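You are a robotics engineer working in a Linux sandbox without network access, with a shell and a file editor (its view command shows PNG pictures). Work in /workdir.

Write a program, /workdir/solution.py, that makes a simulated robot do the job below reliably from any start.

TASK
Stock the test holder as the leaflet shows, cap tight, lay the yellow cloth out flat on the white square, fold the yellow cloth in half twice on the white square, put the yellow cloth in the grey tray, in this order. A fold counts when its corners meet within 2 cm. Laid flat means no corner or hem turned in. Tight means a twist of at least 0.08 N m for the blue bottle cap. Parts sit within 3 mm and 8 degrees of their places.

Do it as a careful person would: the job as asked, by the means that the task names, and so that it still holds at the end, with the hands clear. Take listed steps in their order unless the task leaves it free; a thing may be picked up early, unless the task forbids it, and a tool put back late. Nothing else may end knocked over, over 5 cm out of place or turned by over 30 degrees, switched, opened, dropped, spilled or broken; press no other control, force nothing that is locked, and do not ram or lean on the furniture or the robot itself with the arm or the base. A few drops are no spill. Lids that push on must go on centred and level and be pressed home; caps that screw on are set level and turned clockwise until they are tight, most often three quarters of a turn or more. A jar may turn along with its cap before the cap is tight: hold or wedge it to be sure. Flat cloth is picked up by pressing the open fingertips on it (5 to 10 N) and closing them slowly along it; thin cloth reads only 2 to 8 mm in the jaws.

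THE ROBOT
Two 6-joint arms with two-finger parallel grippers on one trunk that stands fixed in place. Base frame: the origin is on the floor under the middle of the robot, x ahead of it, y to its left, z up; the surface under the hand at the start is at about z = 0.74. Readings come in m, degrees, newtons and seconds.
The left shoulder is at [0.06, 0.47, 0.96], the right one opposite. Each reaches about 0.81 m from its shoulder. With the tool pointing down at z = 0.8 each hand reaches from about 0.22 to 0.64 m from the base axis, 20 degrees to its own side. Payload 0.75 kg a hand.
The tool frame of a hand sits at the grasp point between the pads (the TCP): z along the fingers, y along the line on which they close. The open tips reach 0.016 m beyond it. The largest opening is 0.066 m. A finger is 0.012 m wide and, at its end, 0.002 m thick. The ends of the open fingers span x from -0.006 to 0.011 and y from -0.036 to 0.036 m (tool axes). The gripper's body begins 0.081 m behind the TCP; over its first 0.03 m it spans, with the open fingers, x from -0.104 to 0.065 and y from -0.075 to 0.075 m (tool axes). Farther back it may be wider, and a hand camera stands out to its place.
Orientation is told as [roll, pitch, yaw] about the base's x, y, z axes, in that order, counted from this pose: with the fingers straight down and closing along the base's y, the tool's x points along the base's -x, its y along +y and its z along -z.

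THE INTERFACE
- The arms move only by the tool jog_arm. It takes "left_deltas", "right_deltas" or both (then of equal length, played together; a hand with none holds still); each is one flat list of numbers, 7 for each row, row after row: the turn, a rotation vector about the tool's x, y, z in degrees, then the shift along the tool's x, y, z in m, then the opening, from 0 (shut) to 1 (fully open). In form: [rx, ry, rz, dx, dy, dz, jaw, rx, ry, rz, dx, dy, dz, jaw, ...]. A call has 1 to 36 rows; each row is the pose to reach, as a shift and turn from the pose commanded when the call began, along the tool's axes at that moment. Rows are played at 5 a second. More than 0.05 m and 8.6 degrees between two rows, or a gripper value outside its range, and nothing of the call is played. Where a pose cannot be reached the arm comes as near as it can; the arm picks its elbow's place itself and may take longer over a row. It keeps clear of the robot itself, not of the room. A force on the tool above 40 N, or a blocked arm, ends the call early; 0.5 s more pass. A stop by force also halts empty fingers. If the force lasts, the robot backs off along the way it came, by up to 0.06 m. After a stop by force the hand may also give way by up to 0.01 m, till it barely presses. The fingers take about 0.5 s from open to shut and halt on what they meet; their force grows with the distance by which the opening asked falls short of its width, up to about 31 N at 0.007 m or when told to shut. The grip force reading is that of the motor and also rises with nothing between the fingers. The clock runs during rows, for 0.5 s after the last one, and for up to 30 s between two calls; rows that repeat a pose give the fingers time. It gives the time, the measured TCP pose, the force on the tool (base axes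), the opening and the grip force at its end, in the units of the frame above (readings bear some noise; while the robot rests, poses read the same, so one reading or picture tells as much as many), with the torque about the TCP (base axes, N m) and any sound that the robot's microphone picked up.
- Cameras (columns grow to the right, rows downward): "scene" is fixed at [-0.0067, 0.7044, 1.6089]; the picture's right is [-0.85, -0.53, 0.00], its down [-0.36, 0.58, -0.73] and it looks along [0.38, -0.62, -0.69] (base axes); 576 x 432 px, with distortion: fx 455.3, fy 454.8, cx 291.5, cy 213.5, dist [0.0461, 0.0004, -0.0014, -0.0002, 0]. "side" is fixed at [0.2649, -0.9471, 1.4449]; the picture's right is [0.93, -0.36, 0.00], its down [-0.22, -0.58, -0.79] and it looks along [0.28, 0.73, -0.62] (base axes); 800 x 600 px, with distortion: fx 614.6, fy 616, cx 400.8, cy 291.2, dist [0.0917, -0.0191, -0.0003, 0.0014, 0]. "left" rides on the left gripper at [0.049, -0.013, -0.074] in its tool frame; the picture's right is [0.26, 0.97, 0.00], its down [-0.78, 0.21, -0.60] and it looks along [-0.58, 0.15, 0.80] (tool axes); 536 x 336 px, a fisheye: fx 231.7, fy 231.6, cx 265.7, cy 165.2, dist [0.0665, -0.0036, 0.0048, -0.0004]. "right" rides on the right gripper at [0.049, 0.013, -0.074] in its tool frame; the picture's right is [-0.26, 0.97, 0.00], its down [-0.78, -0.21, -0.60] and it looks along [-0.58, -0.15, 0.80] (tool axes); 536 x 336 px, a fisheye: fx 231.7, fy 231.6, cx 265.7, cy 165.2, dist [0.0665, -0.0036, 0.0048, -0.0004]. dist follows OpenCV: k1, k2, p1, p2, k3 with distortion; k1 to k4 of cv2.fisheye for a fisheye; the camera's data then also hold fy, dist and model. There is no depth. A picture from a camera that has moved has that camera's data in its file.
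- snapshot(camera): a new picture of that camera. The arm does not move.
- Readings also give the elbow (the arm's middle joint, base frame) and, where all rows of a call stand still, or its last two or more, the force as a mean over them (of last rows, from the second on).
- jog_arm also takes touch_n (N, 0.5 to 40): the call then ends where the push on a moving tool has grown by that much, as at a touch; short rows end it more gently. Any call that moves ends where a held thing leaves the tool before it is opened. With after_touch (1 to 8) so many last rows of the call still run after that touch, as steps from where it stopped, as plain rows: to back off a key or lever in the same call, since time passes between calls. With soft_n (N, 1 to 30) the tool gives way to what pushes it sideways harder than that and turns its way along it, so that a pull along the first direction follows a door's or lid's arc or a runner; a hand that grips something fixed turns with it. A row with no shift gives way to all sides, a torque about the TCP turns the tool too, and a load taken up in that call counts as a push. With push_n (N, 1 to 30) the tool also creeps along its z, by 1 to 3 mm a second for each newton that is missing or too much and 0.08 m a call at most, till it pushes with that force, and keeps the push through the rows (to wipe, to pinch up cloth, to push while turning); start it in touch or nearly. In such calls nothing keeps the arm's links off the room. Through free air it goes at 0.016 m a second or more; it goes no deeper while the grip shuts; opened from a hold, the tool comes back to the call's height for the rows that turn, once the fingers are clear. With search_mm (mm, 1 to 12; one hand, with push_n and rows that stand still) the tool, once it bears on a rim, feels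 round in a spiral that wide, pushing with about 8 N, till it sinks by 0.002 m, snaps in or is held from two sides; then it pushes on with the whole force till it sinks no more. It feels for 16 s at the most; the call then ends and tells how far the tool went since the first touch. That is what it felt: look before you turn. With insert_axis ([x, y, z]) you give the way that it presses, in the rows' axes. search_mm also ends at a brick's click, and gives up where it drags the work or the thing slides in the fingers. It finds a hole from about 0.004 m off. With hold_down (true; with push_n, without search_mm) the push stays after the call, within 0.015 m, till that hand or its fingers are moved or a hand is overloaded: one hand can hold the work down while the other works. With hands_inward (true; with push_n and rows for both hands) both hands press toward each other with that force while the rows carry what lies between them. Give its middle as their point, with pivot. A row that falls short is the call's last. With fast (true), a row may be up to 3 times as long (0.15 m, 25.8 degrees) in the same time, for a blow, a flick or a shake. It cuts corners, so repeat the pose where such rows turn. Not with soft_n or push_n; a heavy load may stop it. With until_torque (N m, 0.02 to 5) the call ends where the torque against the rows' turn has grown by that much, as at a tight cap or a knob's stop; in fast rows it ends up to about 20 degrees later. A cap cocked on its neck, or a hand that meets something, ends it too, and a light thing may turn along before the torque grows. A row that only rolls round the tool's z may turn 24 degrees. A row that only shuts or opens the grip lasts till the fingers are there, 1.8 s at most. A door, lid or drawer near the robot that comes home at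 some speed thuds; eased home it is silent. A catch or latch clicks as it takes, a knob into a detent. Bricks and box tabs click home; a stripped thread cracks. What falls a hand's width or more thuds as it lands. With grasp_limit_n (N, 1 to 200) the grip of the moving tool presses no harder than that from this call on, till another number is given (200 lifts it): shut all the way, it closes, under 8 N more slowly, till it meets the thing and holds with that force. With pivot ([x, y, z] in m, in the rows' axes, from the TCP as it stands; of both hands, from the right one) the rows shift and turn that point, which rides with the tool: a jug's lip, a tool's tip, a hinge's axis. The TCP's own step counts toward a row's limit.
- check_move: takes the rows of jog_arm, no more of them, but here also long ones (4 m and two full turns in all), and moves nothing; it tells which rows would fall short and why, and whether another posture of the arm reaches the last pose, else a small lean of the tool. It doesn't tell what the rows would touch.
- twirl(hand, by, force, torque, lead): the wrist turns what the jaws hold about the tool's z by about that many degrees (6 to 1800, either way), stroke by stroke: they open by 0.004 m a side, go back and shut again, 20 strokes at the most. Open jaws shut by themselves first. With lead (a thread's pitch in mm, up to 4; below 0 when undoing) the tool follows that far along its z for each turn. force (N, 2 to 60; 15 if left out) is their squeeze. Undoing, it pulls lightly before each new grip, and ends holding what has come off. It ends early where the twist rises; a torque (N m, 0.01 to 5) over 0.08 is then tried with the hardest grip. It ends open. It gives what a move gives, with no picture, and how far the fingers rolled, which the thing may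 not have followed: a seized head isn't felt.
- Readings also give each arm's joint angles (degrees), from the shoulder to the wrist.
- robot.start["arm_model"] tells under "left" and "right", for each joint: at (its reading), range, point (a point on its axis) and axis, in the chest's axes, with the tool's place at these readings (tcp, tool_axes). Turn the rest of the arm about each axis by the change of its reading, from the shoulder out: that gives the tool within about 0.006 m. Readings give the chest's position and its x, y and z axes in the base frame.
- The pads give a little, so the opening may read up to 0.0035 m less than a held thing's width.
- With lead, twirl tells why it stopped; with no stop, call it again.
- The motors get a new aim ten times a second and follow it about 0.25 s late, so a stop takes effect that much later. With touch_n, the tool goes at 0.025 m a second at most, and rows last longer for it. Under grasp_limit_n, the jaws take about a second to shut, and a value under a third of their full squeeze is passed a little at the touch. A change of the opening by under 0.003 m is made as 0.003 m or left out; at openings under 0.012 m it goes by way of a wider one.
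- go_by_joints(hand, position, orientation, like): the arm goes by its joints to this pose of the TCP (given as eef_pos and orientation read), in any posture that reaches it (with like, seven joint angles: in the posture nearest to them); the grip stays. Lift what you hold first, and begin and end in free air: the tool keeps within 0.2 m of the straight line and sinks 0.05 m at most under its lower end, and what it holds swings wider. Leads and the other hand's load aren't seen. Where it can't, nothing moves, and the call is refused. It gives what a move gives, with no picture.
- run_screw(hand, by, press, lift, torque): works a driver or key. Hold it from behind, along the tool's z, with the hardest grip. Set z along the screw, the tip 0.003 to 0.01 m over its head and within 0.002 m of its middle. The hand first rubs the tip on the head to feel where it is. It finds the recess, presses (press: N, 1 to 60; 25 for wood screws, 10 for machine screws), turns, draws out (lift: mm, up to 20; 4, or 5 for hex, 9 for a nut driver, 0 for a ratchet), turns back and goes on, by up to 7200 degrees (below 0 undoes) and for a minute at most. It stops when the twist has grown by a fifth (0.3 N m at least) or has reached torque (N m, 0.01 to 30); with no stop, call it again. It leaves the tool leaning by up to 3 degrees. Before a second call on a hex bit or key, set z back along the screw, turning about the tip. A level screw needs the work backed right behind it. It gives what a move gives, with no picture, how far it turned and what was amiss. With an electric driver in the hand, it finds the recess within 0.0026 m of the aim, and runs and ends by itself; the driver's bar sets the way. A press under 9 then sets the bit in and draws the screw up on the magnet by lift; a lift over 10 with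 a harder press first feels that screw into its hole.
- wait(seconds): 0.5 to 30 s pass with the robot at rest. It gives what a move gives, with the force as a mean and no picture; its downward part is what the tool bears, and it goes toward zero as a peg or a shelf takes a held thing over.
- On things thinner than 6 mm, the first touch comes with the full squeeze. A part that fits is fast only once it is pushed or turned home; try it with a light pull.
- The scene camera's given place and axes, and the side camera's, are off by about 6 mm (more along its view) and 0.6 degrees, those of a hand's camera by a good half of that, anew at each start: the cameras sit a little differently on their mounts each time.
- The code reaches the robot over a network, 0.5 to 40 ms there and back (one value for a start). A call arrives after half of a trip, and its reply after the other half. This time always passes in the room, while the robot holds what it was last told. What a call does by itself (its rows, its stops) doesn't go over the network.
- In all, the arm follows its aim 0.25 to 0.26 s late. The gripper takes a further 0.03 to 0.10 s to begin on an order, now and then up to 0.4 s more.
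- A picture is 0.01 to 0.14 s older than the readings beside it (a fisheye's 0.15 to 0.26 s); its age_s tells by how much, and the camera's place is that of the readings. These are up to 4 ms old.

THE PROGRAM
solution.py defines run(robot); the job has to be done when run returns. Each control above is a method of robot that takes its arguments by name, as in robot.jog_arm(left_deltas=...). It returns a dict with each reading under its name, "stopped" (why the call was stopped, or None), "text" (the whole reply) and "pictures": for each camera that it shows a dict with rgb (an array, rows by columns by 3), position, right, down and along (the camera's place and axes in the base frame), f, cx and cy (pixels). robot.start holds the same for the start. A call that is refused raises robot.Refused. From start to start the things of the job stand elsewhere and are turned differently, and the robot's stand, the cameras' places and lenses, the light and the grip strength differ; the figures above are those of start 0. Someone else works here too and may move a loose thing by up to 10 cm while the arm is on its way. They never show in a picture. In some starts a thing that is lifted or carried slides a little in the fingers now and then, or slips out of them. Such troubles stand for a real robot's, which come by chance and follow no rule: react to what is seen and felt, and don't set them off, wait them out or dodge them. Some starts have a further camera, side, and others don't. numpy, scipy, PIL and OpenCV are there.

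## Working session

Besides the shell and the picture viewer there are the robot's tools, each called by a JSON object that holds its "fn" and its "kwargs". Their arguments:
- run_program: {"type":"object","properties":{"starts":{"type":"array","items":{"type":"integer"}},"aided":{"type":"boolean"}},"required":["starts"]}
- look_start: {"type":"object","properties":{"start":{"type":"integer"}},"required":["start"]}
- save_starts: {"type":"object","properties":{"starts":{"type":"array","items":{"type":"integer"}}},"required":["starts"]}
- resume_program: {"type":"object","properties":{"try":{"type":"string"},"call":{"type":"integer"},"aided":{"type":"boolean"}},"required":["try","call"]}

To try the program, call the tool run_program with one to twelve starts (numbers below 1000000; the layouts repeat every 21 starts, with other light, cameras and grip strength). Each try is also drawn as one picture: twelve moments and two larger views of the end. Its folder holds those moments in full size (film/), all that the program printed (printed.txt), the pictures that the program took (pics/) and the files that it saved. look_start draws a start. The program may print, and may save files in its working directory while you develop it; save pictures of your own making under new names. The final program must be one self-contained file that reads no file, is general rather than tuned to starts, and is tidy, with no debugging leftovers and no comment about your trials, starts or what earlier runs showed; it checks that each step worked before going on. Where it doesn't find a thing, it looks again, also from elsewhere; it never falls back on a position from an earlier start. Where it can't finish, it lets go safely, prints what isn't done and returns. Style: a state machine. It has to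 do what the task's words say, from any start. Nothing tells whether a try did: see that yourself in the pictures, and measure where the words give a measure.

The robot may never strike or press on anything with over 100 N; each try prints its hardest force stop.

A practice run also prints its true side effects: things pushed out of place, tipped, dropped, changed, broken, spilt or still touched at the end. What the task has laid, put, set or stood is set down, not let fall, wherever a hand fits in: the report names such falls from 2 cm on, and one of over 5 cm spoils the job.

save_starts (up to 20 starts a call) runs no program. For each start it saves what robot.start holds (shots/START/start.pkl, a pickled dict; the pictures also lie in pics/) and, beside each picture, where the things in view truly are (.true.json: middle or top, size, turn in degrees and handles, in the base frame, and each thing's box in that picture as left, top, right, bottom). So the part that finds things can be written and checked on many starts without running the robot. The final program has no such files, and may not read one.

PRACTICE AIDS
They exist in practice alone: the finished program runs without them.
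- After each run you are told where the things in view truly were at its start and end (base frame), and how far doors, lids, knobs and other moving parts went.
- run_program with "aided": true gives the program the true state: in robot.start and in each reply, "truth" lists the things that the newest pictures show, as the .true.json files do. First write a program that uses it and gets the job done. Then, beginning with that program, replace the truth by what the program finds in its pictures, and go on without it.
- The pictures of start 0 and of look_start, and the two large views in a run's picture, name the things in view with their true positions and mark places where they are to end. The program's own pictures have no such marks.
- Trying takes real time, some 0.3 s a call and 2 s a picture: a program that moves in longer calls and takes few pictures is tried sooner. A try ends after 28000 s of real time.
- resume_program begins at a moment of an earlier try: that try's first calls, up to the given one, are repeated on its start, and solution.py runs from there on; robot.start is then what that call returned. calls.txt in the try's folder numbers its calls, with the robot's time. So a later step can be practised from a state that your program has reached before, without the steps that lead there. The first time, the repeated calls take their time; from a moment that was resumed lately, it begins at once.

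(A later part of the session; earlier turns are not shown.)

```bash
cd /workdir && cat src/i_cloth.py | tail -n +331; cat exp/cl0.py exp/c9a.py exp/c9.py tools/build.py tools/mock.py tools/go.sh tools/ex.sh
```

```text
        """Whether the hands can go through their poses, clear of things and of each other."""
        if not ways or min(self.hands.place.clearance(way, self.hands.OPENING, cloth=False).min() for way in ways.values()) < 0.002:
            return False
        counts = np.max([arm.rows_needed(way, 0.05, starts[arm]) for arm, way in ways.items()], axis=0)
        paths = [arm.path_through(way, counts, starts[arm]) for arm, way in ways.items()]
        if any(path is None for path in paths):
            return False
        return len(ways) == 1 or min(Arm.gap_to(*ways, *pair) for pair in zip(*paths)) > 0.015

    def rate(self, stations, width=None):
        """Add the cost of going through some stations; it is endless where that cannot be done."""
        ways, cost = self.ways([(self.here, 0.001, 0.0)] + stations, width or self.width) if self.cost < np.inf else (None, 0)
        self.cost += cost if self.works(ways, {pinch.arm: pinch.pose for pinch in self.pinches}) else np.inf

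    def follow(self, stations, width, step):
        self.hands.lead(self.ways(stations, width)[0], step=step)
        if min(pinch.arm.opening for pinch in self.pinches) < self.hands.THINNEST:
            note("slipped")

    def poses_at(self, station, width):
        return {arm: way[0] for arm, way in self.ways([station], width)[0].items()}

    @staticmethod
    def best(courses, what, most=4):
        """The cheapest of the first few courses that can be run."""
        usable = list(itertools.islice((course for course in courses if course.cost < np.inf), most))
        if not usable:
            raise Failed(f"the hands find no way to {what}")
        return min(usable, key=lambda course: course.cost)


class Draw(Course):
    """Draws the cloth by its edge along a heading to a point. The strip beyond the fingers hangs down, so they
    stay above it, land with a step back, and open as they glide on: then it is not turned under."""

    GLIDE, BACK_STEP = 0.065, 0.012

    def landing(self, edge, heading, aside=0.0):
        self.way = flat(heading)
        self.end = edge - self.way * (self.hands.OPENING / 2 + 0.004)
        self.touch = self.end - self.way * self.GLIDE - [0.0, aside]
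        return [(self.touch + self.way * self.BACK_STEP, 0.032, 1.0), (self.touch, 0.003, 1.0)]

    def glide_end(self):
        return [(self.end, 0.0, 1.0)]

    def let_go(self, width):
        self.hands.open_out(self.poses_at((self.touch, 0.0, 1.0), width), self.poses_at(*self.glide_end(), width))


class Tow(Draw):
    """Draws the cloth over the bench by one tip, which also pulls it out to its length."""

    def __init__(self, hands, pinch, end):
        heading = heading_of(end - pinch.spot)
        super().__init__(hands, [pinch], np.clip(wrap(heading + 180 - heading_of(pinch.inward)), -45, 45))
        landing = self.landing(end, heading)
        run = self.touch - self.here
        self.stations = [(self.here, 0.04, 0.0), (self.here + 0.45 * run, np.clip(norm(run) / 2, 0.04, 0.1), 0.5)] + landing
        self.rate(self.stations + self.glide_end())

    @classmethod
    def plan(cls, hands, outline, goal, tried):
        way, options = unit(goal - outline.centre), []
        for arm, tip in itertools.product(hands.place.arms, outline.tips):
            end = goal + way * 0.15
            end = end - flat(arm.heading_to(end)) * max(arm.distance_to(end) - 0.66, 0)
            gain = min((tip.point - outline.centre) @ way, 0.1) + 0.5 * (end - goal) @ way
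            cost = 0.3 * tip.oddness - gain / 0.02 + 2 * sum(norm(tip.point - xy) < 0.04 for xy in tried)
            if arm.distance_to(tip.point) < 0.74 and (end - tip.point) @ way > 0.06:
                options += [(cost + pinch.cost, pinch, end) for pinch in hands.pinches(arm, outline, tip.point, heading_of(tip.inward) + 90)[:4]]
        return cls.best((cls(hands, pinch, end) for _, pinch, end in sorted(options, key=lambda option: option[0])), "get at the cloth", 1)

    def run(self):
        self.hands.take(self.pinches, retry=True)
        self.follow(self.stations, 0.0, 0.03)
        self.let_go(0.0)


class Lay(Draw):
    """Lifts the cloth by two tips, stretches it between the hands, and lays it down round a point."""

    HEIGHT = 0.27

    def __init__(self, hands, outline, pinches, middle):
        span = pinches[0].spot - pinches[1].spot
        super().__init__(hands, pinches, wrap(90 - heading_of(span)))
        heading = 180 if (outline.centre - self.here) @ flat(-self.turn) > 0 else 0
        aloft = np.array([middle[0] - 0.02, min(middle[1], 0.2)])
        self.rise = [(self.here, 0.05, 0.0), (0.7 * self.here + 0.3 * aloft, 0.16, 0.3), (aloft, self.HEIGHT - 0.02, 1.0)]
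        for run, aside in ((0.26, 0.0), (0.24, 0.0), (0.23, 0.005), (0.22, 0.01), (0.21, 0.015)):
            landing = self.landing(middle + flat(heading) * CLOTH_SIDE / 2, heading, aside)
            start = self.touch - self.way * run - [0.0, 2 * aside]
            start[0] = np.clip(start[0], 0.26, 0.61)
            self.fall = [(start, self.HEIGHT, 1.0), (start + self.way * 0.015, 0.205, 1.0)] + landing
            if self.ways(self.fall + [(self.touch + [0.0, 0.003], 0.0, 1.0)], max(self.width, 0.2))[0]:
                break
        self.rate(self.rise + self.fall + self.glide_end(), max(self.width, 0.2))

    @classmethod
    def plan(cls, hands, outline, tips, middle):
        options = []
        for ends in (tips, tips[::-1]):
            along = heading_of(ends[0].point - ends[1].point)
            if abs(wrap(90 - along)) < 125:
                options += itertools.product(*(hands.pinches(arm, outline, tip.point, along)[:5] for arm, tip in zip(hands.place.arms, ends)))
        options = [pair for pair in sorted(options, key=lambda pair: pair[0].cost + pair[1].cost)
                   if Arm.gap_to(*hands.place.arms, *(pinch.arm.joints_for(*pinch.pose) for pinch in pair)) > 0.02]
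        return cls.best((cls(hands, outline, pair, middle) for pair in options[:10]), "lay the cloth down", 1)

    def run(self):
        hands = self.hands
        hands.take(self.pinches, retry=True)
        self.follow(self.rise, self.width, 0.035)
        width = hands.stretch() + 0.002
        if not self.works(self.ways(self.fall + self.glide_end(), width)[0], {arm: arm.pose for arm in hands.place.arms}):
            width = max(self.width, 0.2)
        self.follow(self.fall[:-1], width, 0.028)
        self.follow(self.fall[-1:], width, 0.01)
        self.let_go(width)


class Fold(Course):
    """Lifts the cloth along its middle, so that its halves hang together, and lays them down along a heading."""

    def __init__(self, hands, pinches, turn, heading, edge):
        super().__init__(hands, pinches, turn)
        self.way, hang = flat(heading), CLOTH_SIDE / 2 - hands.OPENING / 2
        self.end = edge - self.way * hands.OPENING / 2
        start = self.end - self.way * (hang + 0.06)
        self.rise = [(self.here, 0.03, 0.0), (self.here, hang + 0.02, 0.0), (start, hang + 0.03, 1.0)]
        self.fall = [(self.end - self.way * 0.02, 0.024, 1.0), (self.end, 0.01, 1.0)]
        self.leave = [(self.end + self.way * ahead, height, 1.0) for ahead, height in ((0.01, 0.01), (0.028, 0.01), (0.028, 0.06))]
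        self.rate(self.rise + self.fall + self.leave)

    @classmethod
    def first(cls, hands, outline, middle):
        """Both hands take the ends of the fold line; the fold comes to lie toward the robot."""
        along, choices = outline.axis_near(0), []
        for arm, side in zip(hands.place.arms, (along + 90, along - 90)):
            spot = outline.midway(outline.centre + flat(side) * (outline.reach(outline.centre, side) - 0.025), along)
            spot = spot + flat(side) * (min(outline.reach(spot + flat(along) * hands.OPENING * half, side) for half in (0.5, -0.5)) - 0.013)
            choices.append([Pinch(hands, arm, spot, side + change + flip, -flat(side)) for change in (0, 8, -8, 16, -16) for flip in (0, 180)])
            for pinch in choices[-1]:
                pinch.cost += abs(wrap(2 * (pinch.heading - side))) / 24
        pairs = sorted(itertools.product(*choices), key=lambda pair: pair[0].cost + pair[1].cost)
        edge = middle - [CLOTH_SIDE / 2 - 0.005, 0.0]
        return cls.best((cls(hands, pair, -along, 180, edge) for pair in pairs[:12]), "fold the cloth", 2)

    def run(self):
        hands = self.hands
        hands.take(self.pinches, retry=False)
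        self.follow(self.rise, self.width + 0.004, 0.02)
        debug(hands, "hang")
        self.follow(self.fall, self.width + 0.004, 0.018)
        hands.lead(self.ways(self.leave[:1], self.width + 0.004)[0], opening=0.02)
        hands.lead(self.ways(self.leave[1:], self.width + 0.004)[0], step=0.012)


class Flip(Course):
    """Takes one end of the once folded cloth and lays it over on the other."""

    THICKNESS, OFF_MIDDLE, SHORT, LOW, OPENING, DRIFT, SWEEP, SWEEP_HEIGHT = 0.0014, 0.015, 0.002, 0.008, 0.03, 0.008, 0.055, 0.009

    def __init__(self, hands, pinch, edge, length):
        super().__init__(hands, [pinch], 0.0)
        end = length - pinch.INSIDE - self.SHORT

        def stations(*rows):
            return [(edge + pinch.inward[:2] * run, height, 0.0, tilt * pinch.sense) for run, height, tilt in rows]

        self.over = stations((pinch.INSIDE, 0.012, 12), (pinch.INSIDE + 0.03, 0.05, 12), (length / 2, 0.068, 10))
        self.down = stations((end - 0.035, 0.048, 4), (end - 0.008, max(0.022, self.LOW + 0.005), 4), (end, self.LOW, 4))
        self.leave = stations((end + self.DRIFT, self.LOW, 4), (end + self.DRIFT + 0.002, self.SWEEP_HEIGHT, 4), (end + self.SWEEP, self.SWEEP_HEIGHT, 4), (end + self.SWEEP, 0.07, 4))
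        self.rate(self.over + self.down + self.leave)

    @classmethod
    def plan(cls, hands, outline):
        along, courses = outline.axis_near(-90), []
        middle = outline.midway(outline.centre, along + 90) + flat(along + 90) * cls.OFF_MIDDLE
        back, ahead = outline.reach(middle, along + 180), outline.reach(middle, along)
        for arm, side in itertools.product(hands.place.arms, (90, -90)):
            edge = middle - flat(along) * back
            courses.append(cls(hands, EdgePinch(hands, arm, edge, along, side, cls.THICKNESS), edge, back + ahead))
        return cls.best(courses, "fold the cloth again")

    def run(self):
        hands, pinch = self.hands, self.pinches[0]
        pinch.take()
        self.follow(self.over, 0.0, 0.015)
        self.follow(self.down, 0.0, 0.012)
        wsnap(hands, pinch.arm, "180")
        hands.lead(self.ways(self.leave[:1], 0.0)[0], opening=self.OPENING)
        wsnap(hands, pinch.arm, "open")
        hands.lead(self.ways(self.leave[1:3], 0.0)[0], step=0.008)
        hands.lead(self.ways(self.leave[3:], 0.0)[0], step=0.02)


class Stow(Course):
    """Takes the folded cloth by an edge, and lays it into the tray along a heading, the same side up."""

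    THICKNESS, EDGE = 0.0018, 0

    def __init__(self, hands, pinch, length, heading):
        super().__init__(hands, [pinch], wrap(heading + 180 - heading_of(pinch.inward)))
        inward, way, hang, tilt = pinch.inward[:2], flat(heading), length - pinch.INSIDE, pinch.tilt_at(0.0)
        tray = hands.place.tray.origin[:2]
        rim, end = tray - way * Tray.HALF, tray + way * (length / 2 - pinch.INSIDE + 0.003)
        self.rise = [(self.here, 0.012, 0.0, tilt), (self.here + inward * 0.012, 0.05, 0.0, tilt / 2)]
        self.carry = [(self.here + inward * 0.01 - [0.0, 0.07], 0.05, 0.3), (rim - way * 0.18, 0.05, 1.0)]
        self.fall = [(rim - way * 0.05, 0.055, 1.0), (rim + way * 0.02, 0.055, 1.0), (end - way * 0.02, 0.03, 1.0), (end, 0.014, 1.0)]
        self.leave = [(end + way * 0.012, 0.009, 1.0), (end + way * 0.012, 0.07, 1.0)]
        self.rate(self.rise + self.carry + self.fall + self.leave)

    @classmethod
    def plan(cls, hands, outline):
        arm = min(hands.place.arms, key=lambda arm: arm.distance_to(hands.place.tray.origin))
        inward, heading = outline.axis_near(cls.EDGE), wrap(4 * heading_of(hands.place.tray.axes[:, 0])) / 4 - 90
        options = []
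        for aside in (0.0, 0.008, 0.016, 0.024):
            middle = outline.midway(outline.centre, inward + 90) - flat(inward + 90) * aside
            back, ahead = outline.reach(middle, inward + 180), outline.reach(middle, inward)
            for side in (90, -90):
                pinch = EdgePinch(hands, arm, middle - flat(inward) * back, inward, side, cls.THICKNESS)
                pinch.cost += aside / 0.01
                options += [(pinch, back + ahead, heading)] * bool(pinch.pose)
        options.sort(key=lambda option: option[0].cost)
        return cls.best((cls(hands, *option) for option in options), "reach the tray")

    def run(self):
        hands, pinch = self.hands, self.pinches[0]
        pinch.take()
        self.follow(self.rise, 0.0, 0.012)
        wsnap(hands, pinch.arm, "rise")
        self.follow(self.carry, 0.0, 0.025)
        debug(hands, "hang")
        self.follow(self.fall, 0.0, 0.012)
        debug(hands, "down")
        hands.lead(self.ways(self.leave[:1], 0.0)[0], opening=0.04, rest=3)
        hands.lead(self.ways(self.leave[1:], 0.0)[0], step=0.015)
def note(*a): print('    ',*a)
def ctruth(rb):
    c=thing(rb,'yellow cloth')
    return (c['lies_open'],c['top_z'],(np.array(c['own_corners'])*1e3).round().astype(int).tolist()) if c else None
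def see(rb,H,c,z=0.003):
    rb.tag='cloth'; O=H.look(c,z)
    if not O.whole: O=H.look(O.centre,z)
    rb.tag=''; a=O.axis_near(0)
    print(len(rb.log),H.place.arms[0].reply['t'],'area',round(O.share,2),O.whole,O.centre,round(a),(O.widths(a)*1e3).round(),(O.widths(a+90)*1e3).round(),'gaps',(O.gaps*1e3).round(),'\n    true',ctruth(rb))
    g=CLOTH_GRID; tot=np.zeros(g.shape+(3,)); w=np.zeros(g.shape)
    for v in H.views:
        seen,rgb=g.look(v,H.place.bench+.003); k=(0.3/norm(at_height(g.xy[seen],.74)-v.t))**8; tot[seen]+=rgb*k[:,None]; w[seen]+=k
    H.shot=dict(im=np.clip(tot/(w[...,None]+1e-9),0,255).astype(np.uint8),border=O.border,tips=[(t.point,t.oddness) for t in O.tips],centre=O.centre,area=O.share,true=thing(rb,'yellow cloth'),call=len(rb.log),marks=[],mask=O.mask)
    SHOTS.append(H.shot); pickle.dump(SHOTS,open('shots.pkl','wb'))
    return O
SHOTS=[]
def clear_all(W):
    W.loose=[b for b in W.loose if b.middle[1]<-0.17 or b.middle[0]>0.66]; W.heap=W.heap*0
def debug(H,label=''):
    rb=H.place.robot; rb.tag=label; rb.snapshot(camera='side' if 'side' in rb.start['pictures'] else 'scene'); rb.tag=''; print('   ',label,len(rb.log),ctruth(rb))
def mark(H,C):
    print('  ',type(C).__name__,round(C.cost,1),[(p.arm.hand[0],p.spot,round(wrap(p.heading))) for p in C.pinches],'turn',round(C.turn),'way',getattr(C,'way',''))
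    H.shot['marks']+=[(p.spot,p.heading) for p in C.pinches]; pickle.dump(SHOTS,open('shots.pkl','wb')); return C
def is_flat(O):
    a=O.axis_near(0); w=np.r_[O.widths(a),O.widths(a+90)]
    return w.min()>0.238 and w.max()<0.268 and O.gaps.max()<0.016
def aim_of(H):
    W=H.place; sq=W.square.origin[:2]; R=W.arms[1]
    for s in np.linspace(0,1,5):
        m=sq-s*np.array([0.02,0.022])
        if H.pose(R,H.point(m-[0,0.1]),90,True)[1]: break
    return m
def spread_step(H,O,home,aim,tried):
    best=None
    for cost,a,b in O.hems(tried)[:5]:
        if best and cost>best[0]-1 or cost>7: break
        for goal in [aim]*int(cost<2.2 and O.share>0.7)+[home]:
            try: L=Lay.plan(H,O,(a,b),goal)
            except Failed: print('   no lay',round(cost,1),a.point,b.point,goal); continue
            total=cost+L.cost*0.4-(goal is aim)*0.5
            if not best or total<best[0]: best=total,L,goal,cost
            break
    if best and (norm(O.centre-home)<0.13 or O.share>0.6): print('   hem cost',round(best[3],1)); return best[1],best[2]
    return Tow.plan(H,O,home,tried),home
def cloth_job(rb,W,c,inset,mode,most=7):
    H=Hands(W); sq=W.square.origin[:2]; aim=aim_of(H); home=np.array([min(sq[0],0.45),min(sq[1]-0.05,0.04)]); tried=[]
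    print('aim',aim,'home',home,inset,mode); O=see(rb,H,c)
    for k in range(most):
        if is_flat(O) and np.abs(O.centre-aim).max()<0.02: break
        nxt=O.centre
        try:
            C,goal=spread_step(H,O,home,aim,tried); tried+=[p.spot for p in C.pinches]; mark(H,C).run(); nxt=goal; tried=[H.tip(p.arm)[:2] for p in C.pinches]
        except Failed as e: print('FAILED',repr(e))
        O=see(rb,H,nxt)
    for plan,nxt in ((lambda:Fold.first(H,O,aim),aim-[0.06,0]),(lambda:Fold.second(H,O,aim,inset),aim-0.06),(lambda:Stow.plan(H,O,mode),W.tray.origin[:2])):
        for k in range(3):
            try: mark(H,plan()).run(); break
            except Moved as e: print('FAILED',repr(e)); O=see(rb,H,O.centre)
        O=see(rb,H,nxt)
def wsnap(H,arm,label,more=True):
    rb=H.place.robot; rb.tag=label; rb.snapshot(camera=arm.hand); rb.tag=''
    if more: debug(H,label)
def cached_outline(rb,H,c):
    st=re.search(r'start(\d+)',os.getcwd()).group(1); f=f'/workdir/cal/o{st}_{round(H.place.arms[0].reply["t"])}.pkl'
    if os.path.exists(f):
        O=Outline.__new__(Outline); O.mask=pickle.load(open(f,'rb')); O.whole=True; O.measure(); return O
    O=see(rb,H,c); pickle.dump(O.mask,open(f,'wb')); return O
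def params():
    L=open('/workdir/exp/par.txt').read().split('\n'); 
    if '/runs/' in os.getcwd() or 'mock' not in sys.argv[0]: open('/workdir/exp/par.txt','w').write('\n'.join(L[1:]))
    print('PAR',L[0]); g=globals(); g['steps']='fs'; exec(L[0],g)
def main(rb):
    W=session(rb); clear_all(W); H=Hands(W); params()
    O=cached_outline(rb,H,W.square.origin[:2]-[0.05,0])
    if 'f' in steps:
        C=Flip.plan(H,O); print(C.cost,C.pinches[0].arm.hand,C.pinches[0].heading); C.run(); O=see(rb,H,O.centre-[0,0.065])
    if 'p' in steps:
        arm=W.arms[0]; c=O.centre+flat(-90)*(O.reach(O.centre,-90)-0.012)
        pose=H.pose(arm,H.point(c+[0.022,0],0.003),90,True)[1] or H.pose(arm,H.point(c+[0.022,0],0.003),-90,True)[1]
        H.approach({arm:(pose[0]+UP*0.05,pose[1])},0.055); H.shift({arm:pose},UP*0.004,step=0.012); play({arm:[arm.command_to_push(arm.joints_for(*pose),-UP*6)]*3}); wsnap(H,arm,'press')
        H.shift({arm:pose},UP*0.05,step=0.012); wsnap(H,arm,'pressed'); O=see(rb,H,O.centre)
    if 's' in steps:
        C=Stow.plan(H,O); print(C.cost,C.pinches[0].spot,C.pinches[0].heading,C.turn); C.run(); O=see(rb,H,W.tray.origin[:2],0.008); print('tray',W.tray.origin,heading_of(W.tray.axes[:,0]))
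import sys,glob
parts=sorted(glob.glob('/workdir/src/[a-y]_*.py'))
txt=''.join(open(p).read() for p in parts)
open('/workdir/lib.py','w').write(txt)
if len(sys.argv)>1:
    txt+='\n'+''.join(open(a).read() for a in sys.argv[1:])
    compile(txt,'solution.py','exec')
    open('/workdir/solution.py','w').write(txt)
"""dry run of solution.py on a kinematic mock: mock.py start [shots spec ...]"""
import sys,os,pickle,copy,types,numpy as np,cv2
sys.path.insert(0,'/workdir'); import lib; from lib import *
class Refused(Exception): pass
class Mock:
    Refused=Refused
    def __init__(s,st,masks):
        c=pickle.load(open(f'/workdir/cal/w{st}.pkl','rb')); s.start=c['start']; s.bench=c['bench']; s.t=0; s.masks=masks; s.k=0; s.shut=False
        s.E=Estimate(); s.A={h:Arm(s,h) for h in HANDS}; s.C={h:Camera(s.A[h],s.start['pictures'][h],s.E) for h in HANDS}; s.E.x=c['x'][:24].copy()
        for h in HANDS: s.A[h].offsets=s.E[h+' joints']
        s.cmd={h:s.A[h].q.copy() for h in HANDS}; s.jaw={h:1.0 for h in HANDS}; s.mingap=1
    def reply(s):
        r=dict(t=round(s.t,1),stopped=None,text='',pictures={})
        for h,a in s.A.items():
            q=s.cmd[h]+a.lag(s.cmd[h],0); p,R=a.chain.pose(q+a.offsets); low=s.bench-(p+R@[0.004,0,0.016])[2]
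            if low>0: q=a.joints_for(p+UP*low,R,margin=-20)
            a.q=q; p,R=a.chain.pose(q); r.update({h+'_eef_pos':p,h+'_orientation':to_angles(R),h+'_joint angles':np.insert(np.degrees(q),2,0),h+'_opening':max(s.jaw[h]*.066,.002),h+'_gripper_force':20*(s.jaw[h]==0),h+'_wrist_force':[0,0,0],h+'_torque':[0,0,0]})
        return r
    def ik(s,h,p,R):
        q=s.A[h].chain.posture(p,R); assert q is not None,('unreachable',h,p); return q
    def jog_arm(s,**kw):
        for h in HANDS:
            if h+'_deltas' in kw:
                d=np.reshape(kw[h+'_deltas'],(-1,7)); assert len(d)<=36; e=np.diff(np.vstack([np.zeros(7),d]),axis=0); assert norm(e[:,3:6]).max()<=0.05,e
                p,R=s.A[h].chain.pose(s.cmd[h]); s.cmd[h]=s.ik(h,p+R@d[-1,3:6],R@rotation(np.radians(d[-1,:3])))
                if s.jaw[h]==0 and d[-1,6]>0: s.shut=True
                s.jaw[h]=d[-1,6]
        s.t+=0.5+0.2*len(d); r=s.reply(); s.mingap=min(s.mingap,Arm.gap_to(*s.A.values(),*[a.q for a in s.A.values()])); return r
    def go_by_joints(s,hand,position,orientation,like): s.cmd[hand]=s.ik(hand,np.array(position),from_angles(orientation)); s.t+=2; return s.reply()
    def wait(s,seconds): s.t+=seconds; return s.reply()
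    def snapshot(s,camera):
        r=s.reply()
        if s.shut: s.k=min(s.k+1,len(s.masks)-1); s.shut=False
        if camera in HANDS:
            a,c=s.A[camera],s.C[camera]; p,R=a.chain.pose(a.q); pic=dict(s.start['pictures'][camera]); M=R@c.told[0]
            pic.update(position=p+R@c.told[1],right=M[:,0],down=M[:,1],along=M[:,2]); v=View(c,pic)
            rays=v.rays(np.stack(np.meshgrid(np.arange(536),np.arange(336)),-1)); X=v.t+rays*((s.bench-v.t[2])/np.minimum(rays[...,2:],-1e-3))
            m=CLOTH_GRID.read(s.masks[s.k],X)[...,None]; pic['rgb']=(m*[200,165,35]+(1-m)*[72,128,92]).astype(np.uint8); r['pictures']={camera:pic}
        return r
def rect(c,w,h,yaw=0):
    o=(at_height(CLOTH_GRID.xy-c,0)@about('z',yaw))[...,:2]; return (np.abs(o)<[w/2,h/2]).all(-1)
def shots(run): return [np.pad(x["mask"],((CLOTH_GRID.shape[0]-len(x["mask"]),0),(0,0))) for x in pickle.load(open(f"/workdir/runs/{run}/shots.pkl","rb"))]
if __name__=='__main__':
    st=int(sys.argv[1]); masks=eval(sys.argv[2]); d=f'/tmp/mock/start{st}'; os.makedirs(d,exist_ok=True); os.chdir(d)
    m=types.ModuleType('sol'); sys.modules['sol']=m; exec(compile(open('/workdir/solution.py').read(),'solution.py','exec'),m.__dict__)
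    rb=Mock(st,masks); out=sys.stdout; m.run(rb); sys.stdout=out; print(open('out.txt').read().replace('\n    true None','')); print('min gap',rb.mingap)
#!/bin/bash
# build with the cloth experiments and dry-run
cd /workdir; python3 tools/build.py exp/rec.py exp/ses.py exp/cl0.py "$@" && python3 tools/mock.py 9 "[rect([.385,.09],.128,.256),rect([.385,.03],.13,.13),rect([.36,-.44],.13,.13)]" 2>&1 | cut -c1-200 | tail -${N:-3}; rm -f cal/o9_0.pkl
#!/bin/bash
cd /workdir; for r in "$@"; do tail -n +2 runs/$r/out.txt | cut -c1-170; done; python3 tools/ws.py ${C:-5} 0.15 "${S:-:}" "$@"; python3 tools/sh.py 6 266 "$@"; python3 - <<'Y'
import cv2,numpy as np
a,b=cv2.imread('/workdir/view/a.png'),cv2.imread('/workdir/view/b.png'); w=max(a.shape[1],b.shape[1])
cv2.imwrite('/workdir/view/b.png',np.vstack([np.pad(x,((0,0),(0,w-x.shape[1]),(0,0))) for x in (b,a)]))
Y
```

```bash
cd /workdir && cat tools/dev.py tools/sh.py tools/ws.py tools/calls.py tools/mont.py tools/zoom.py; ls runs | tail -70 | tr '\n' ' '; du -sh runs; df -h /workdir | tail -1
```

```text
import sys,pickle,types,re,time; sys.path.insert(0,'/workdir'); sys.path.insert(0,'/workdir/tools')
from lib import *
from mont import mont
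np.set_printoptions(precision=2,suppress=True,linewidth=190)
def base(s):
    rb=types.SimpleNamespace(start=s); A={h:Arm(rb,h) for h in HANDS}; E=Estimate()
    return A,E,{h:Camera(A[h],s['pictures'][h],E) for h in HANDS}
def load(run):
    s,log=pickle.load(open(f'/workdir/runs/{run}/log.pkl','rb'))
    for n,kw,r,tag in log:
        for p in r.get('pictures',{}).values(): p['rgb']=cv2.imdecode(p['rgb'],1)
    return s,log
def views_of(log,A,C):
    V=[]
    for k,(n,kw,r,tag) in enumerate(log):
        if 't' in r:
            for a in A.values(): a.read(r)
        if n=='snapshot' and kw['camera'] in HANDS:
            c=kw['camera']; v=View(C[c],r['pictures'][c]); v.name=c
            v.tag=tag; v.k=k+1; v.truth=r.get('truth'); V.append(v)
    return V
def start_of(run): return int(re.search(r'start(\d+)',run).group(1))
def cal_views(run):
    s,log=load(run); c=pickle.load(open(f'/workdir/cal/{"w" if int(run[:3])>11 else ""}{start_of(run)}.pkl','rb'))
    A,E,C=base(c['start']); E.x,E.cov=c['x'][:24],c['cov'][:24,:24]
    for h in HANDS: A[h].offsets=E[h+' joints']
    return c['start'],A,E,C,views_of(log,A,C)
def crop(v,X,half=0.05,size=300):
    c=v.pixels(X); r=half/norm(np.array(X)-v.t)*v.lens.focal[0]; s=size/2/r
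    Mx=np.array([[-s,0,size/2+s*c[0]],[0,-s,size/2+s*c[1]]])
    return cv2.warpAffine(v.rgb[...,::-1],Mx,(size,size),flags=cv2.INTER_CUBIC),lambda uv:-np.asarray(uv)*s+Mx[:,2]
def dots(im,uv,col=(0,0,255),r=1):
    for u in np.reshape(uv,(-1,2)): cv2.circle(im,(int(u[0]*8),int(u[1]*8)),r*8,col,-1,cv2.LINE_AA,3)
SH={'cleaner bottle':BOTTLE,'black loupe':LOUPE,'blue bottle cap':CAP,'green test cell':CELL,'orange brush':BRUSH}
def true_body(t):
    sh=SH[t['name']]; ax=UP if t['tilt']<45 else toward(t['yaw']+90)
    return Body(sh,np.array(t['centre'])-ax*max(t['size'][2],sh.length)/2,ax)

def workplace(run):
    """a Workplace from the cache, without a robot"""
    st=run if isinstance(run,int) else start_of(run); c=pickle.load(open(f'/workdir/cal/w{st}.pkl','rb'))
    W=Workplace(types.SimpleNamespace(start=c['start'])); W.estimate.x,W.estimate.cov=c['x'],c['cov']; W.calibrated=True
    for a in W.arms: a.offsets=W.estimate[a.hand+' joints']
    W.bench,W.clutter,W.heap=c['bench'],c['clutter'],c['heap']
    W.holder,W.tray,W.square=[k(*v) for k,v in zip((Holder,Tray,Square),c['fix'])]
    W.loose=[Body({s.name:s for s in GRIP_HEIGHT}[n],f_,a_) for n,f_,a_ in c['loose']]
    return W
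"""montage of the top views saved by see(): sh.py cols size run..."""
import sys; sys.path.insert(0,'/workdir/tools')
from dev import *
def draw(s,size,half=0.2):
    c=s['centre']; k=size/2/half; g=CLOTH_GRID
    f=lambda X:np.stack([size/2-(np.asarray(X)[...,1]-c[1])*k,size/2-(np.asarray(X)[...,0]-c[0])*k],-1)
    u,v=np.meshgrid(np.arange(size),np.arange(size)); X=np.stack([c[0]-(v-size/2)/k,c[1]-(u-size/2)/k],-1)
    im=np.ascontiguousarray(sample(s['im'],(X-g.low)/g.cell)[...,::-1])
    cv2.polylines(im,[(f(s['border'])*8).astype(np.int32)],True,(0,0,120),1,cv2.LINE_AA,3)
    if s['true']:
        for p,col in zip(s['true']['own_corners'],[(0,0,255),(255,0,0),(255,0,255),(255,255,255)]): dots(im,f(p),col,3)
    for spot,h in s['marks']:
        d=toward(h+90)[:2]*0.015; cv2.line(im,tuple(f(spot+d).astype(int).tolist()),tuple(f(spot-d).astype(int).tolist()),(0,0,0),2)
    return im
if __name__=='__main__':
    cols,size=int(sys.argv[1]),int(sys.argv[2]); ims=[];L=[]
    for run in sys.argv[3:]:
        run,_,sl=run.partition(':')
        S=pickle.load(open(f'/workdir/runs/{run}/shots.pkl','rb')); S=eval(f'S[{sl or ":"}]')
        for s in S: ims.append(draw(s,size)); L.append(f"{run[9:]} #{s['call']} {s['area']:.2f} {s['true']['lies_open'] if s['true'] else ''}")
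        while len(ims)%cols and len(sys.argv)>4: ims.append(np.zeros((size,size,3),np.uint8)); L.append('')
    mont(ims,cols,'/workdir/view/a.png',labels=L)
"""montage of tagged snapshots: ws.py cols centre tag run..."""
import sys; sys.path.insert(0,'/workdir/tools')
from dev import *
ims=[];L=[]; cols=int(sys.argv[1]); half=float(sys.argv[2]); sl=sys.argv[3]
for run in sys.argv[4:]:
    s,log=pickle.load(open(f'/workdir/runs/{run}/log.pkl','rb')); mine=[]
    for k,(n,kw,r,tag) in enumerate(log):
        if n=='snapshot' and tag not in ('cloth','survey'):
            p=r['pictures'][kw['camera']]; im=cv2.imdecode(p['rgb'],1)[...,::-1]
            if kw['camera'] in HANDS: im=cv2.resize(im[:270,88:448],(320,240),interpolation=cv2.INTER_AREA)
            else:
                t=[t for t in r.get('truth') or [] if t['name']=='yellow cloth']; c=np.array(t[0]['centre']) if t else np.array([.43,.05,.78])
                X=(c-p['position'])@np.stack([p['right'],p['down'],p['along']],1); u,v=Lens(p).pixels(X); h=half/X[2]*p['f']; z=160/h
                im=cv2.warpAffine(im,np.array([[z,0,160-z*u],[0,z,120-z*v]]),(320,240),flags=cv2.INTER_CUBIC)
            mine.append((np.ascontiguousarray(im),f'{run[9:]} {k+1} {tag}'))
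    for im,l in eval(f'mine[{sl}]'): ims.append(im); L.append(l)
mont(ims,cols,'/workdir/view/b.png',labels=L)
import sys,pickle,numpy as np
s,log=pickle.load(open(f'/workdir/runs/{sys.argv[1]}/log.pkl','rb'))
for rng in sys.argv[2:]:
  a,b=map(int,rng.split('-'))
  for k in range(a,min(b,len(log))+1):
    n,kw,r,tag=log[k-1]
    if 't' not in r or n=='snapshot': print(k,n,r.get('refused','')); continue
    o=''
    for h in ('left','right'):
        if h+'_deltas' in kw or kw.get('hand')==h:
            d=np.reshape(kw.get(h+'_deltas',[0]*7),(-1,7)); o+=f" |{h[0]} n{len(d)} dz{d[-1,5]*1e3:.0f} j{d[-1,6]*66:.0f} p{(np.array(r[h+'_eef_pos'])*1e3).round().astype(int).tolist()} F{r[h+'_wrist_force']} o{r[h+'_opening']*1e3:.1f} g{r[h+'_gripper_force']:.0f}"
    print(k,n[:3],r['t'],o.replace(', ',','),(r.get('stopped') or '')[8:70])
import sys, cv2, numpy as np
def mont(files, cols, out, scale=1.0, labels=None):
    ims=[cv2.imread(f) if isinstance(f,str) else f for f in files]
    ims=[cv2.resize(i,None,fx=scale,fy=scale,interpolation=cv2.INTER_AREA if scale<1 else cv2.INTER_CUBIC) for i in ims]
    h=max(i.shape[0] for i in ims); w=max(i.shape[1] for i in ims)
    rows=(len(ims)+cols-1)//cols
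    M=np.zeros((rows*h,cols*w,3),np.uint8)
    for k,i in enumerate(ims):
        r,c=divmod(k,cols); M[r*h:r*h+i.shape[0],c*w:c*w+i.shape[1]]=i
        lab=labels[k] if labels else (files[k].split('/')[-1][:-4] if isinstance(files[k],str) else str(k))
        cv2.putText(M,lab,(c*w+3,r*h+14),cv2.FONT_HERSHEY_SIMPLEX,0.45,(0,0,255),1)
    cv2.imwrite(out,M)
if __name__=='__main__':
    mont(sys.argv[4:],int(sys.argv[2]),sys.argv[1],float(sys.argv[3]))
"""zoom.py run half centre idx..."""
import sys; sys.path.insert(0,'/workdir/tools')
from dev import *
s,A,E,C,V=cal_views(sys.argv[1]); X=np.array(eval(sys.argv[3])); V=eval(f'V[{sys.argv[4]}]')
mont([crop(v,X,float(sys.argv[2]),400)[0] for v in V],4,'/workdir/view/b.png',labels=[f'{v.k} {v.name} {v.tag}' for v in V])
010_start26 010_start37 011_start21 012_start21 012_start26 012_start3 013_start3 014_start3 015_start3 016_start3 017_start3 018_start3 019_start3 020_start0 020_start1 020_start12 020_start14 020_start16 020_start17 020_start19 020_start2 020_start4 020_start5 020_start7 020_start9 021_start17 021_start26 021_start5 021_start9 022_start17 022_start26 022_start5 022_start9 023_start26 023_start30 023_start47 023_start5 023_start68 023_start9 024_start5 025_start26 025_start30 025_start47 025_start5 025_start68 025_start9 026_start30 027_start26 027_start30 027_start47 027_start5 027_start68 027_start9 028_start9 029_start9 030_start9 031_start9 032_start9 033_start9 034_start9 035_start9 036_start9 037_start9 038_start9 039_start9 040_start9 041_start9 042_start9 043_start9 044_start9 2.4G	runs
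/dev/vda        252G  4.3G   77G   6% /
```

View /workdir/start0/pics/000_side.png

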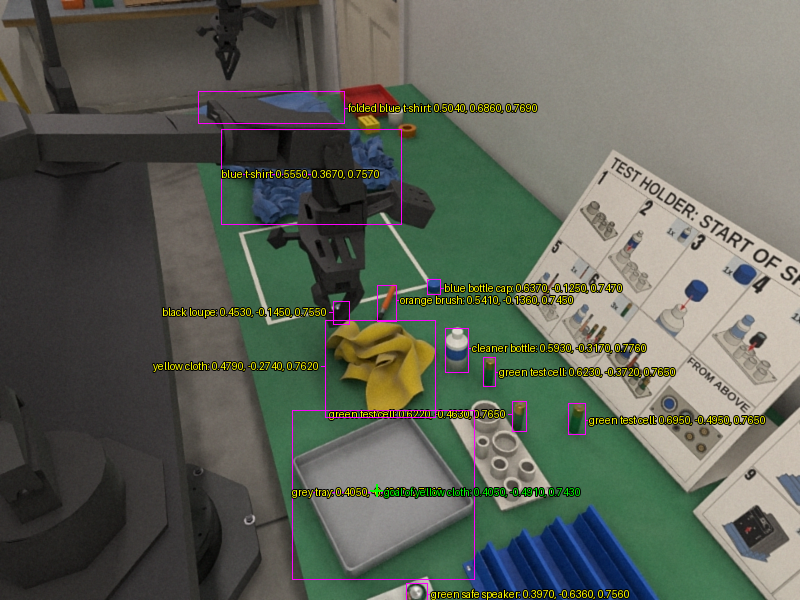

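```bash
cd /workdir && for s in 0 2 7 12 9 19 4; do echo "== $s"; grep -E "twist|tight|FAILED" runs/020_start$s/out.txt | cut -c1-170; done; cat runs/020_start9/out.txt | cut -c1-170 | head -50; ls runs/020_start9; cat runs/020_start9/printed.txt | head
```

```text
== 0
     twist 0.06979965870137211 [0.04 0.08 0.07 0.07 0.1  0.16 0.14 0.18] [ 0.552  1.825 -4.393] 0.0235
     twist 0.06979965870137211 [ 0.37  0.21  0.15  0.1   0.25  0.39  0.13 -0.07] [  9.161 -12.312  -1.182] 0.0
FAILED Moved('the fingers have lost the cap') 156 [None, None]
FAILED Failed('no hand can get at the cap') 237 [None, None]
FAILED Failed('no hand can get at the cap') 318 [None, None]
FAILED Failed('no hand can get at the cap') 399 [None, None]
== 2
     twist 0.10996994036637212 [0.05 0.07 0.1  0.09 0.08 0.13 0.14 0.28] [ 0.409  2.669 -2.498] 0.0237
     twist 0.10996994036637212 [ 0.34  0.27  0.23  0.37  0.14 -0.01  0.08  0.06] [-8.666  1.748 -2.01 ] 0.0
FAILED Moved('the fingers have lost the cap') 156 [None, None]
FAILED Moved('the cap is not where it was') 244 [None, None]
FAILED Failed('no hand can get at the cap') 323 [None, None]
FAILED Failed('no hand can get at the cap') 404 [None, None]
== 7
     twist 0.10545014229433355 [0.08 0.07 0.08 0.06 0.16 0.26 0.27 0.36] [-0.071  0.117 -6.397] 0.0232
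     twist 0.10545014229433355 [ 0.2   0.38  0.34  0.19  0.13  0.18 -0.06 -0.08] [-13.345   6.393  -9.593] 0.0
     twist 0.10545014229433355 [ 0.29  0.23  0.16  0.19  0.2   0.09 -0.11  0.12] [-14.162  -0.734  -8.238] 0.0
   tight False
FAILED Failed('no hand can get at the brush') 215 [None, None]
FAILED Failed('no hand can get at the brush') 294 [None, None]
FAILED Failed('no hand can get at the brush') 375 [None, None]
FAILED Failed('no hand can get at the brush') 457 [None, None]
== 12
     twist 0.10989549134263757 [0.06 0.1  0.11 0.09 0.12 0.29 0.25 0.17] [-0.689 -0.555 -7.377] 0.0239
     twist 0.10989549134263757 [0.18 0.34 0.36 0.22 0.07 0.26 0.01 0.1 ] [-15.192   0.039  -6.196] 0.0
FAILED Moved('the fingers have lost the cap') 165 [None, None]
FAILED Moved('the fingers did not find the cap') 235 [None, None]
FAILED Moved('the fingers did not find the cap') 321 [None, None]
FAILED Moved('the cap is not where it was') 384 [None, None]
== 9
     twist 0.10495965881261311 [0.11 0.06 0.1  0.01 0.03 0.16 0.17 0.28] [-0.265  0.348 -4.812] 0.0228
     twist 0.10495965881261311 [0.19 0.16 0.4  0.24 0.16 0.5  0.45 0.41] [-1.22   0.622 -7.293] 0.0228
   tight True
FAILED Moved('the loupe is not where it was') 176 [None, None]
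== 19
     twist 0.0997004457662426 [0.07 0.1  0.11 0.08 0.1  0.22 0.2  0.29] [-1.775  1.848 -5.664] 0.0237
     twist 0.0997004457662426 [0.25 0.34 0.35 0.2  0.36 0.28 0.21 0.35] [ 0.458  1.24  -5.838] 0.023
   tight True
== 4
     twist 0.12008050950064078 [0.06 0.1  0.08 0.1  0.11 0.2  0.19 0.31] [-0.678  0.569 -5.372] 0.0238
     twist 0.12008050950064078 [0.25 0.18 0.34 0.2  0.19 0.32 0.27 0.37] [-0.626 -0.227 -6.308] 0.0226
   tight True
FAILED Moved('the loupe has slipped out of the fingers') 191 [None, 'stopped in row 25 (right hand): the held thing left the tool; the commanded pose is now the measured 
FAILED Failed('no hand can get at the loupe') 251 [None, None]
FAILED Moved('no loupe') 310 [None, None]
FAILED Failed('no hand can get at the loupe') 369 [None, None]
start 9 bench 0.7386 [('cell', [0.582, -0.318, 0.763]), ('bottle', [0.561, -0.221, 0.775]), ('cell', [0.669, -0.165, 0.762]), ('cell', [0.541, -0.13, 0.762]), ('cap', [0.
56.5 58 bottle right [ 0.561 -0.221  0.775] [0. 0. 1.] direct lean [0, 0] cpu 0.2
     hold bottle 0.81 0.81 [0.488 0.448 0.688] 0.26341391697776667
     enter [-0.385  0.436 -5.985] [0.1 0.2 1.4]
     home [0.086 0.519 1.833] [-2.3 -0.1  8.4]
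   check [0.166 0.253 1.094] 0.73 [0.87] ([0.531, -0.393, 0.782], 0, 143.0, [0.746, 0.818])
104.6 78 cap right [ 0.674 -0.451  0.745] [0. 0. 1.] [ 0.32  -0.05   0.746] lean [15, 15] cpu 1.4
     hold cap 0.65 0.65 [-0.687  0.25   0.455] 0.7506144389300227
124.4 92 cap right [ 0.32  -0.05   0.746] [0. 0. 1.] direct lean [0, 0] cpu 0.2
     hold cap 0.55 0.55 [-0.601  0.164  1.621] 3.0686453410104115
     enter [ 0.936  0.62  -2.657] [1.  1.  2.2]
     twist 0.10495965881261311 [0.11 0.06 0.1  0.01 0.03 0.16 0.17 0.28] [-0.265  0.348 -4.812] 0.0228
     twist 0.10495965881261311 [0.19 0.16 0.4  0.24 0.16 0.5  0.45 0.41] [-1.22   0.622 -7.293] 0.0228
   tight True
   check [ 0.996 -0.707 -0.928] 0.83 [0.97] ([0.531, -0.393, 0.815], 0, -153.0, [0.807, 0.822])
27.7 155 loupe left [0.623 0.003 0.753] [0. 0. 1.] [ 0.35  -0.08   0.753] lean [55, 55] cpu 3.5
     hold loupe 0.58 0.58 [-1.662  0.63  -2.399] 1.1945550788122743
198.0 172 loupe right [ 0.35  -0.08   0.753] [0. 0. 1.] direct lean [0, 0] cpu 0.4
FAILED Moved('the loupe is not where it was') 176 [None, None]
[('cell', [0.583, -0.318, 0.763], np.float64(1.0)), ('cell', [0.669, -0.165, 0.763], np.float64(1.0)), ('cell', [0.541, -0.129, 0.763], np.float64(1.0)), ('loupe', [0.336
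293.9 235 loupe right [ 0.336 -0.033  0.753] [0. 0. 1.] direct lean [0, 0] cpu 0.2
     hold loupe 0.51 0.51 [-0.763  0.397 -2.177] 2.0940424866832985
     enter [-0.134  0.31  -4.497] [1.4 0.8 1.9]
     home [0.414 0.304 3.593] [-0.1 -0.2  8.4]
   check [ 0.917 -0.568  1.467] 0.48 [0.86] ([0.537, -0.441, 0.761], 0, -114.0, [0.746, 0.776])
333.3 258 brush right [ 0.641 -0.094  0.744] [-0.282 -0.959  0.   ] direct lean [46, 45] cpu 0.5
     hold brush 0.52 0.52 [0.538 0.098 0.143] 0.5690262229562574
     enter [-0.951  0.024 -6.87 ] [-3.7  1.2  0.4]
     home [-0.957 -0.496  1.216] [-14.2   0.9   5.5]
   check [ 0.107 -0.452  0.626] 0.81 [0.8] ([0.501, -0.441, 0.794], 0, 103.0, [0.746, 0.842])
365.0 279 cell right [ 0.583 -0.318  0.763] [0. 0. 1.] direct lean [0, 0] cpu 0.2
     hold cell 0.29 0.32 [-3.659 -0.336  9.967] 9.515080266437236
     enter [ 1.555 -0.792 -6.851] [ 0.7 -0.5  1.9]
     home [ 1.251 -0.875 -1.996] [-0.6  1.8  3.7]
   check [ 0.548 -0.787 -0.171] 0.74 [0.77] ([0.509, -0.475, 0.771], 0, -33.0, [0.746, 0.796])
392.9 301 cell right [ 0.669 -0.165  0.763] [0. 0. 1.] direct lean [30, 30] cpu 0.7
     hold cell 0.7 0.7 [-1.291  0.447  0.881] 0.29965587470907107
     enter [-0.353  0.065 -5.692] [ 2.5 -0.8  2. ]
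     home [-0.714 -0.097  0.02 ] [-2.5 -1.4  4.8]
   check [-0.736 -0.141  0.37 ] 0.76 [0.61] ([0.541, -0.49, 0.771], 0, 113.0, [0.746, 0.796])
423.4 324 cell right [ 0.541 -0.129  0.763] [0. 0. 1.] direct lean [0, 0] cpu 0.3
     hold cell 0.4 0.4 [-0.506  0.572  0.677] 0.5582401474447949
     enter [ 0.872 -0.106 -6.196] [2.1 0.  2.5]
     home [ 0.435 -0.048 -0.219] [1.3 0.  7.1]
   check [-0.346 -0.841 -0.353] 0.76 [0.6] ([0.508, -0.509, 0.771], 0, -30.0, [0.746, 0.796])
DONE 7 469.3
calls.txt
film
film.png
log.pkl
out.txt
pics
printed.txt
solution.py
```

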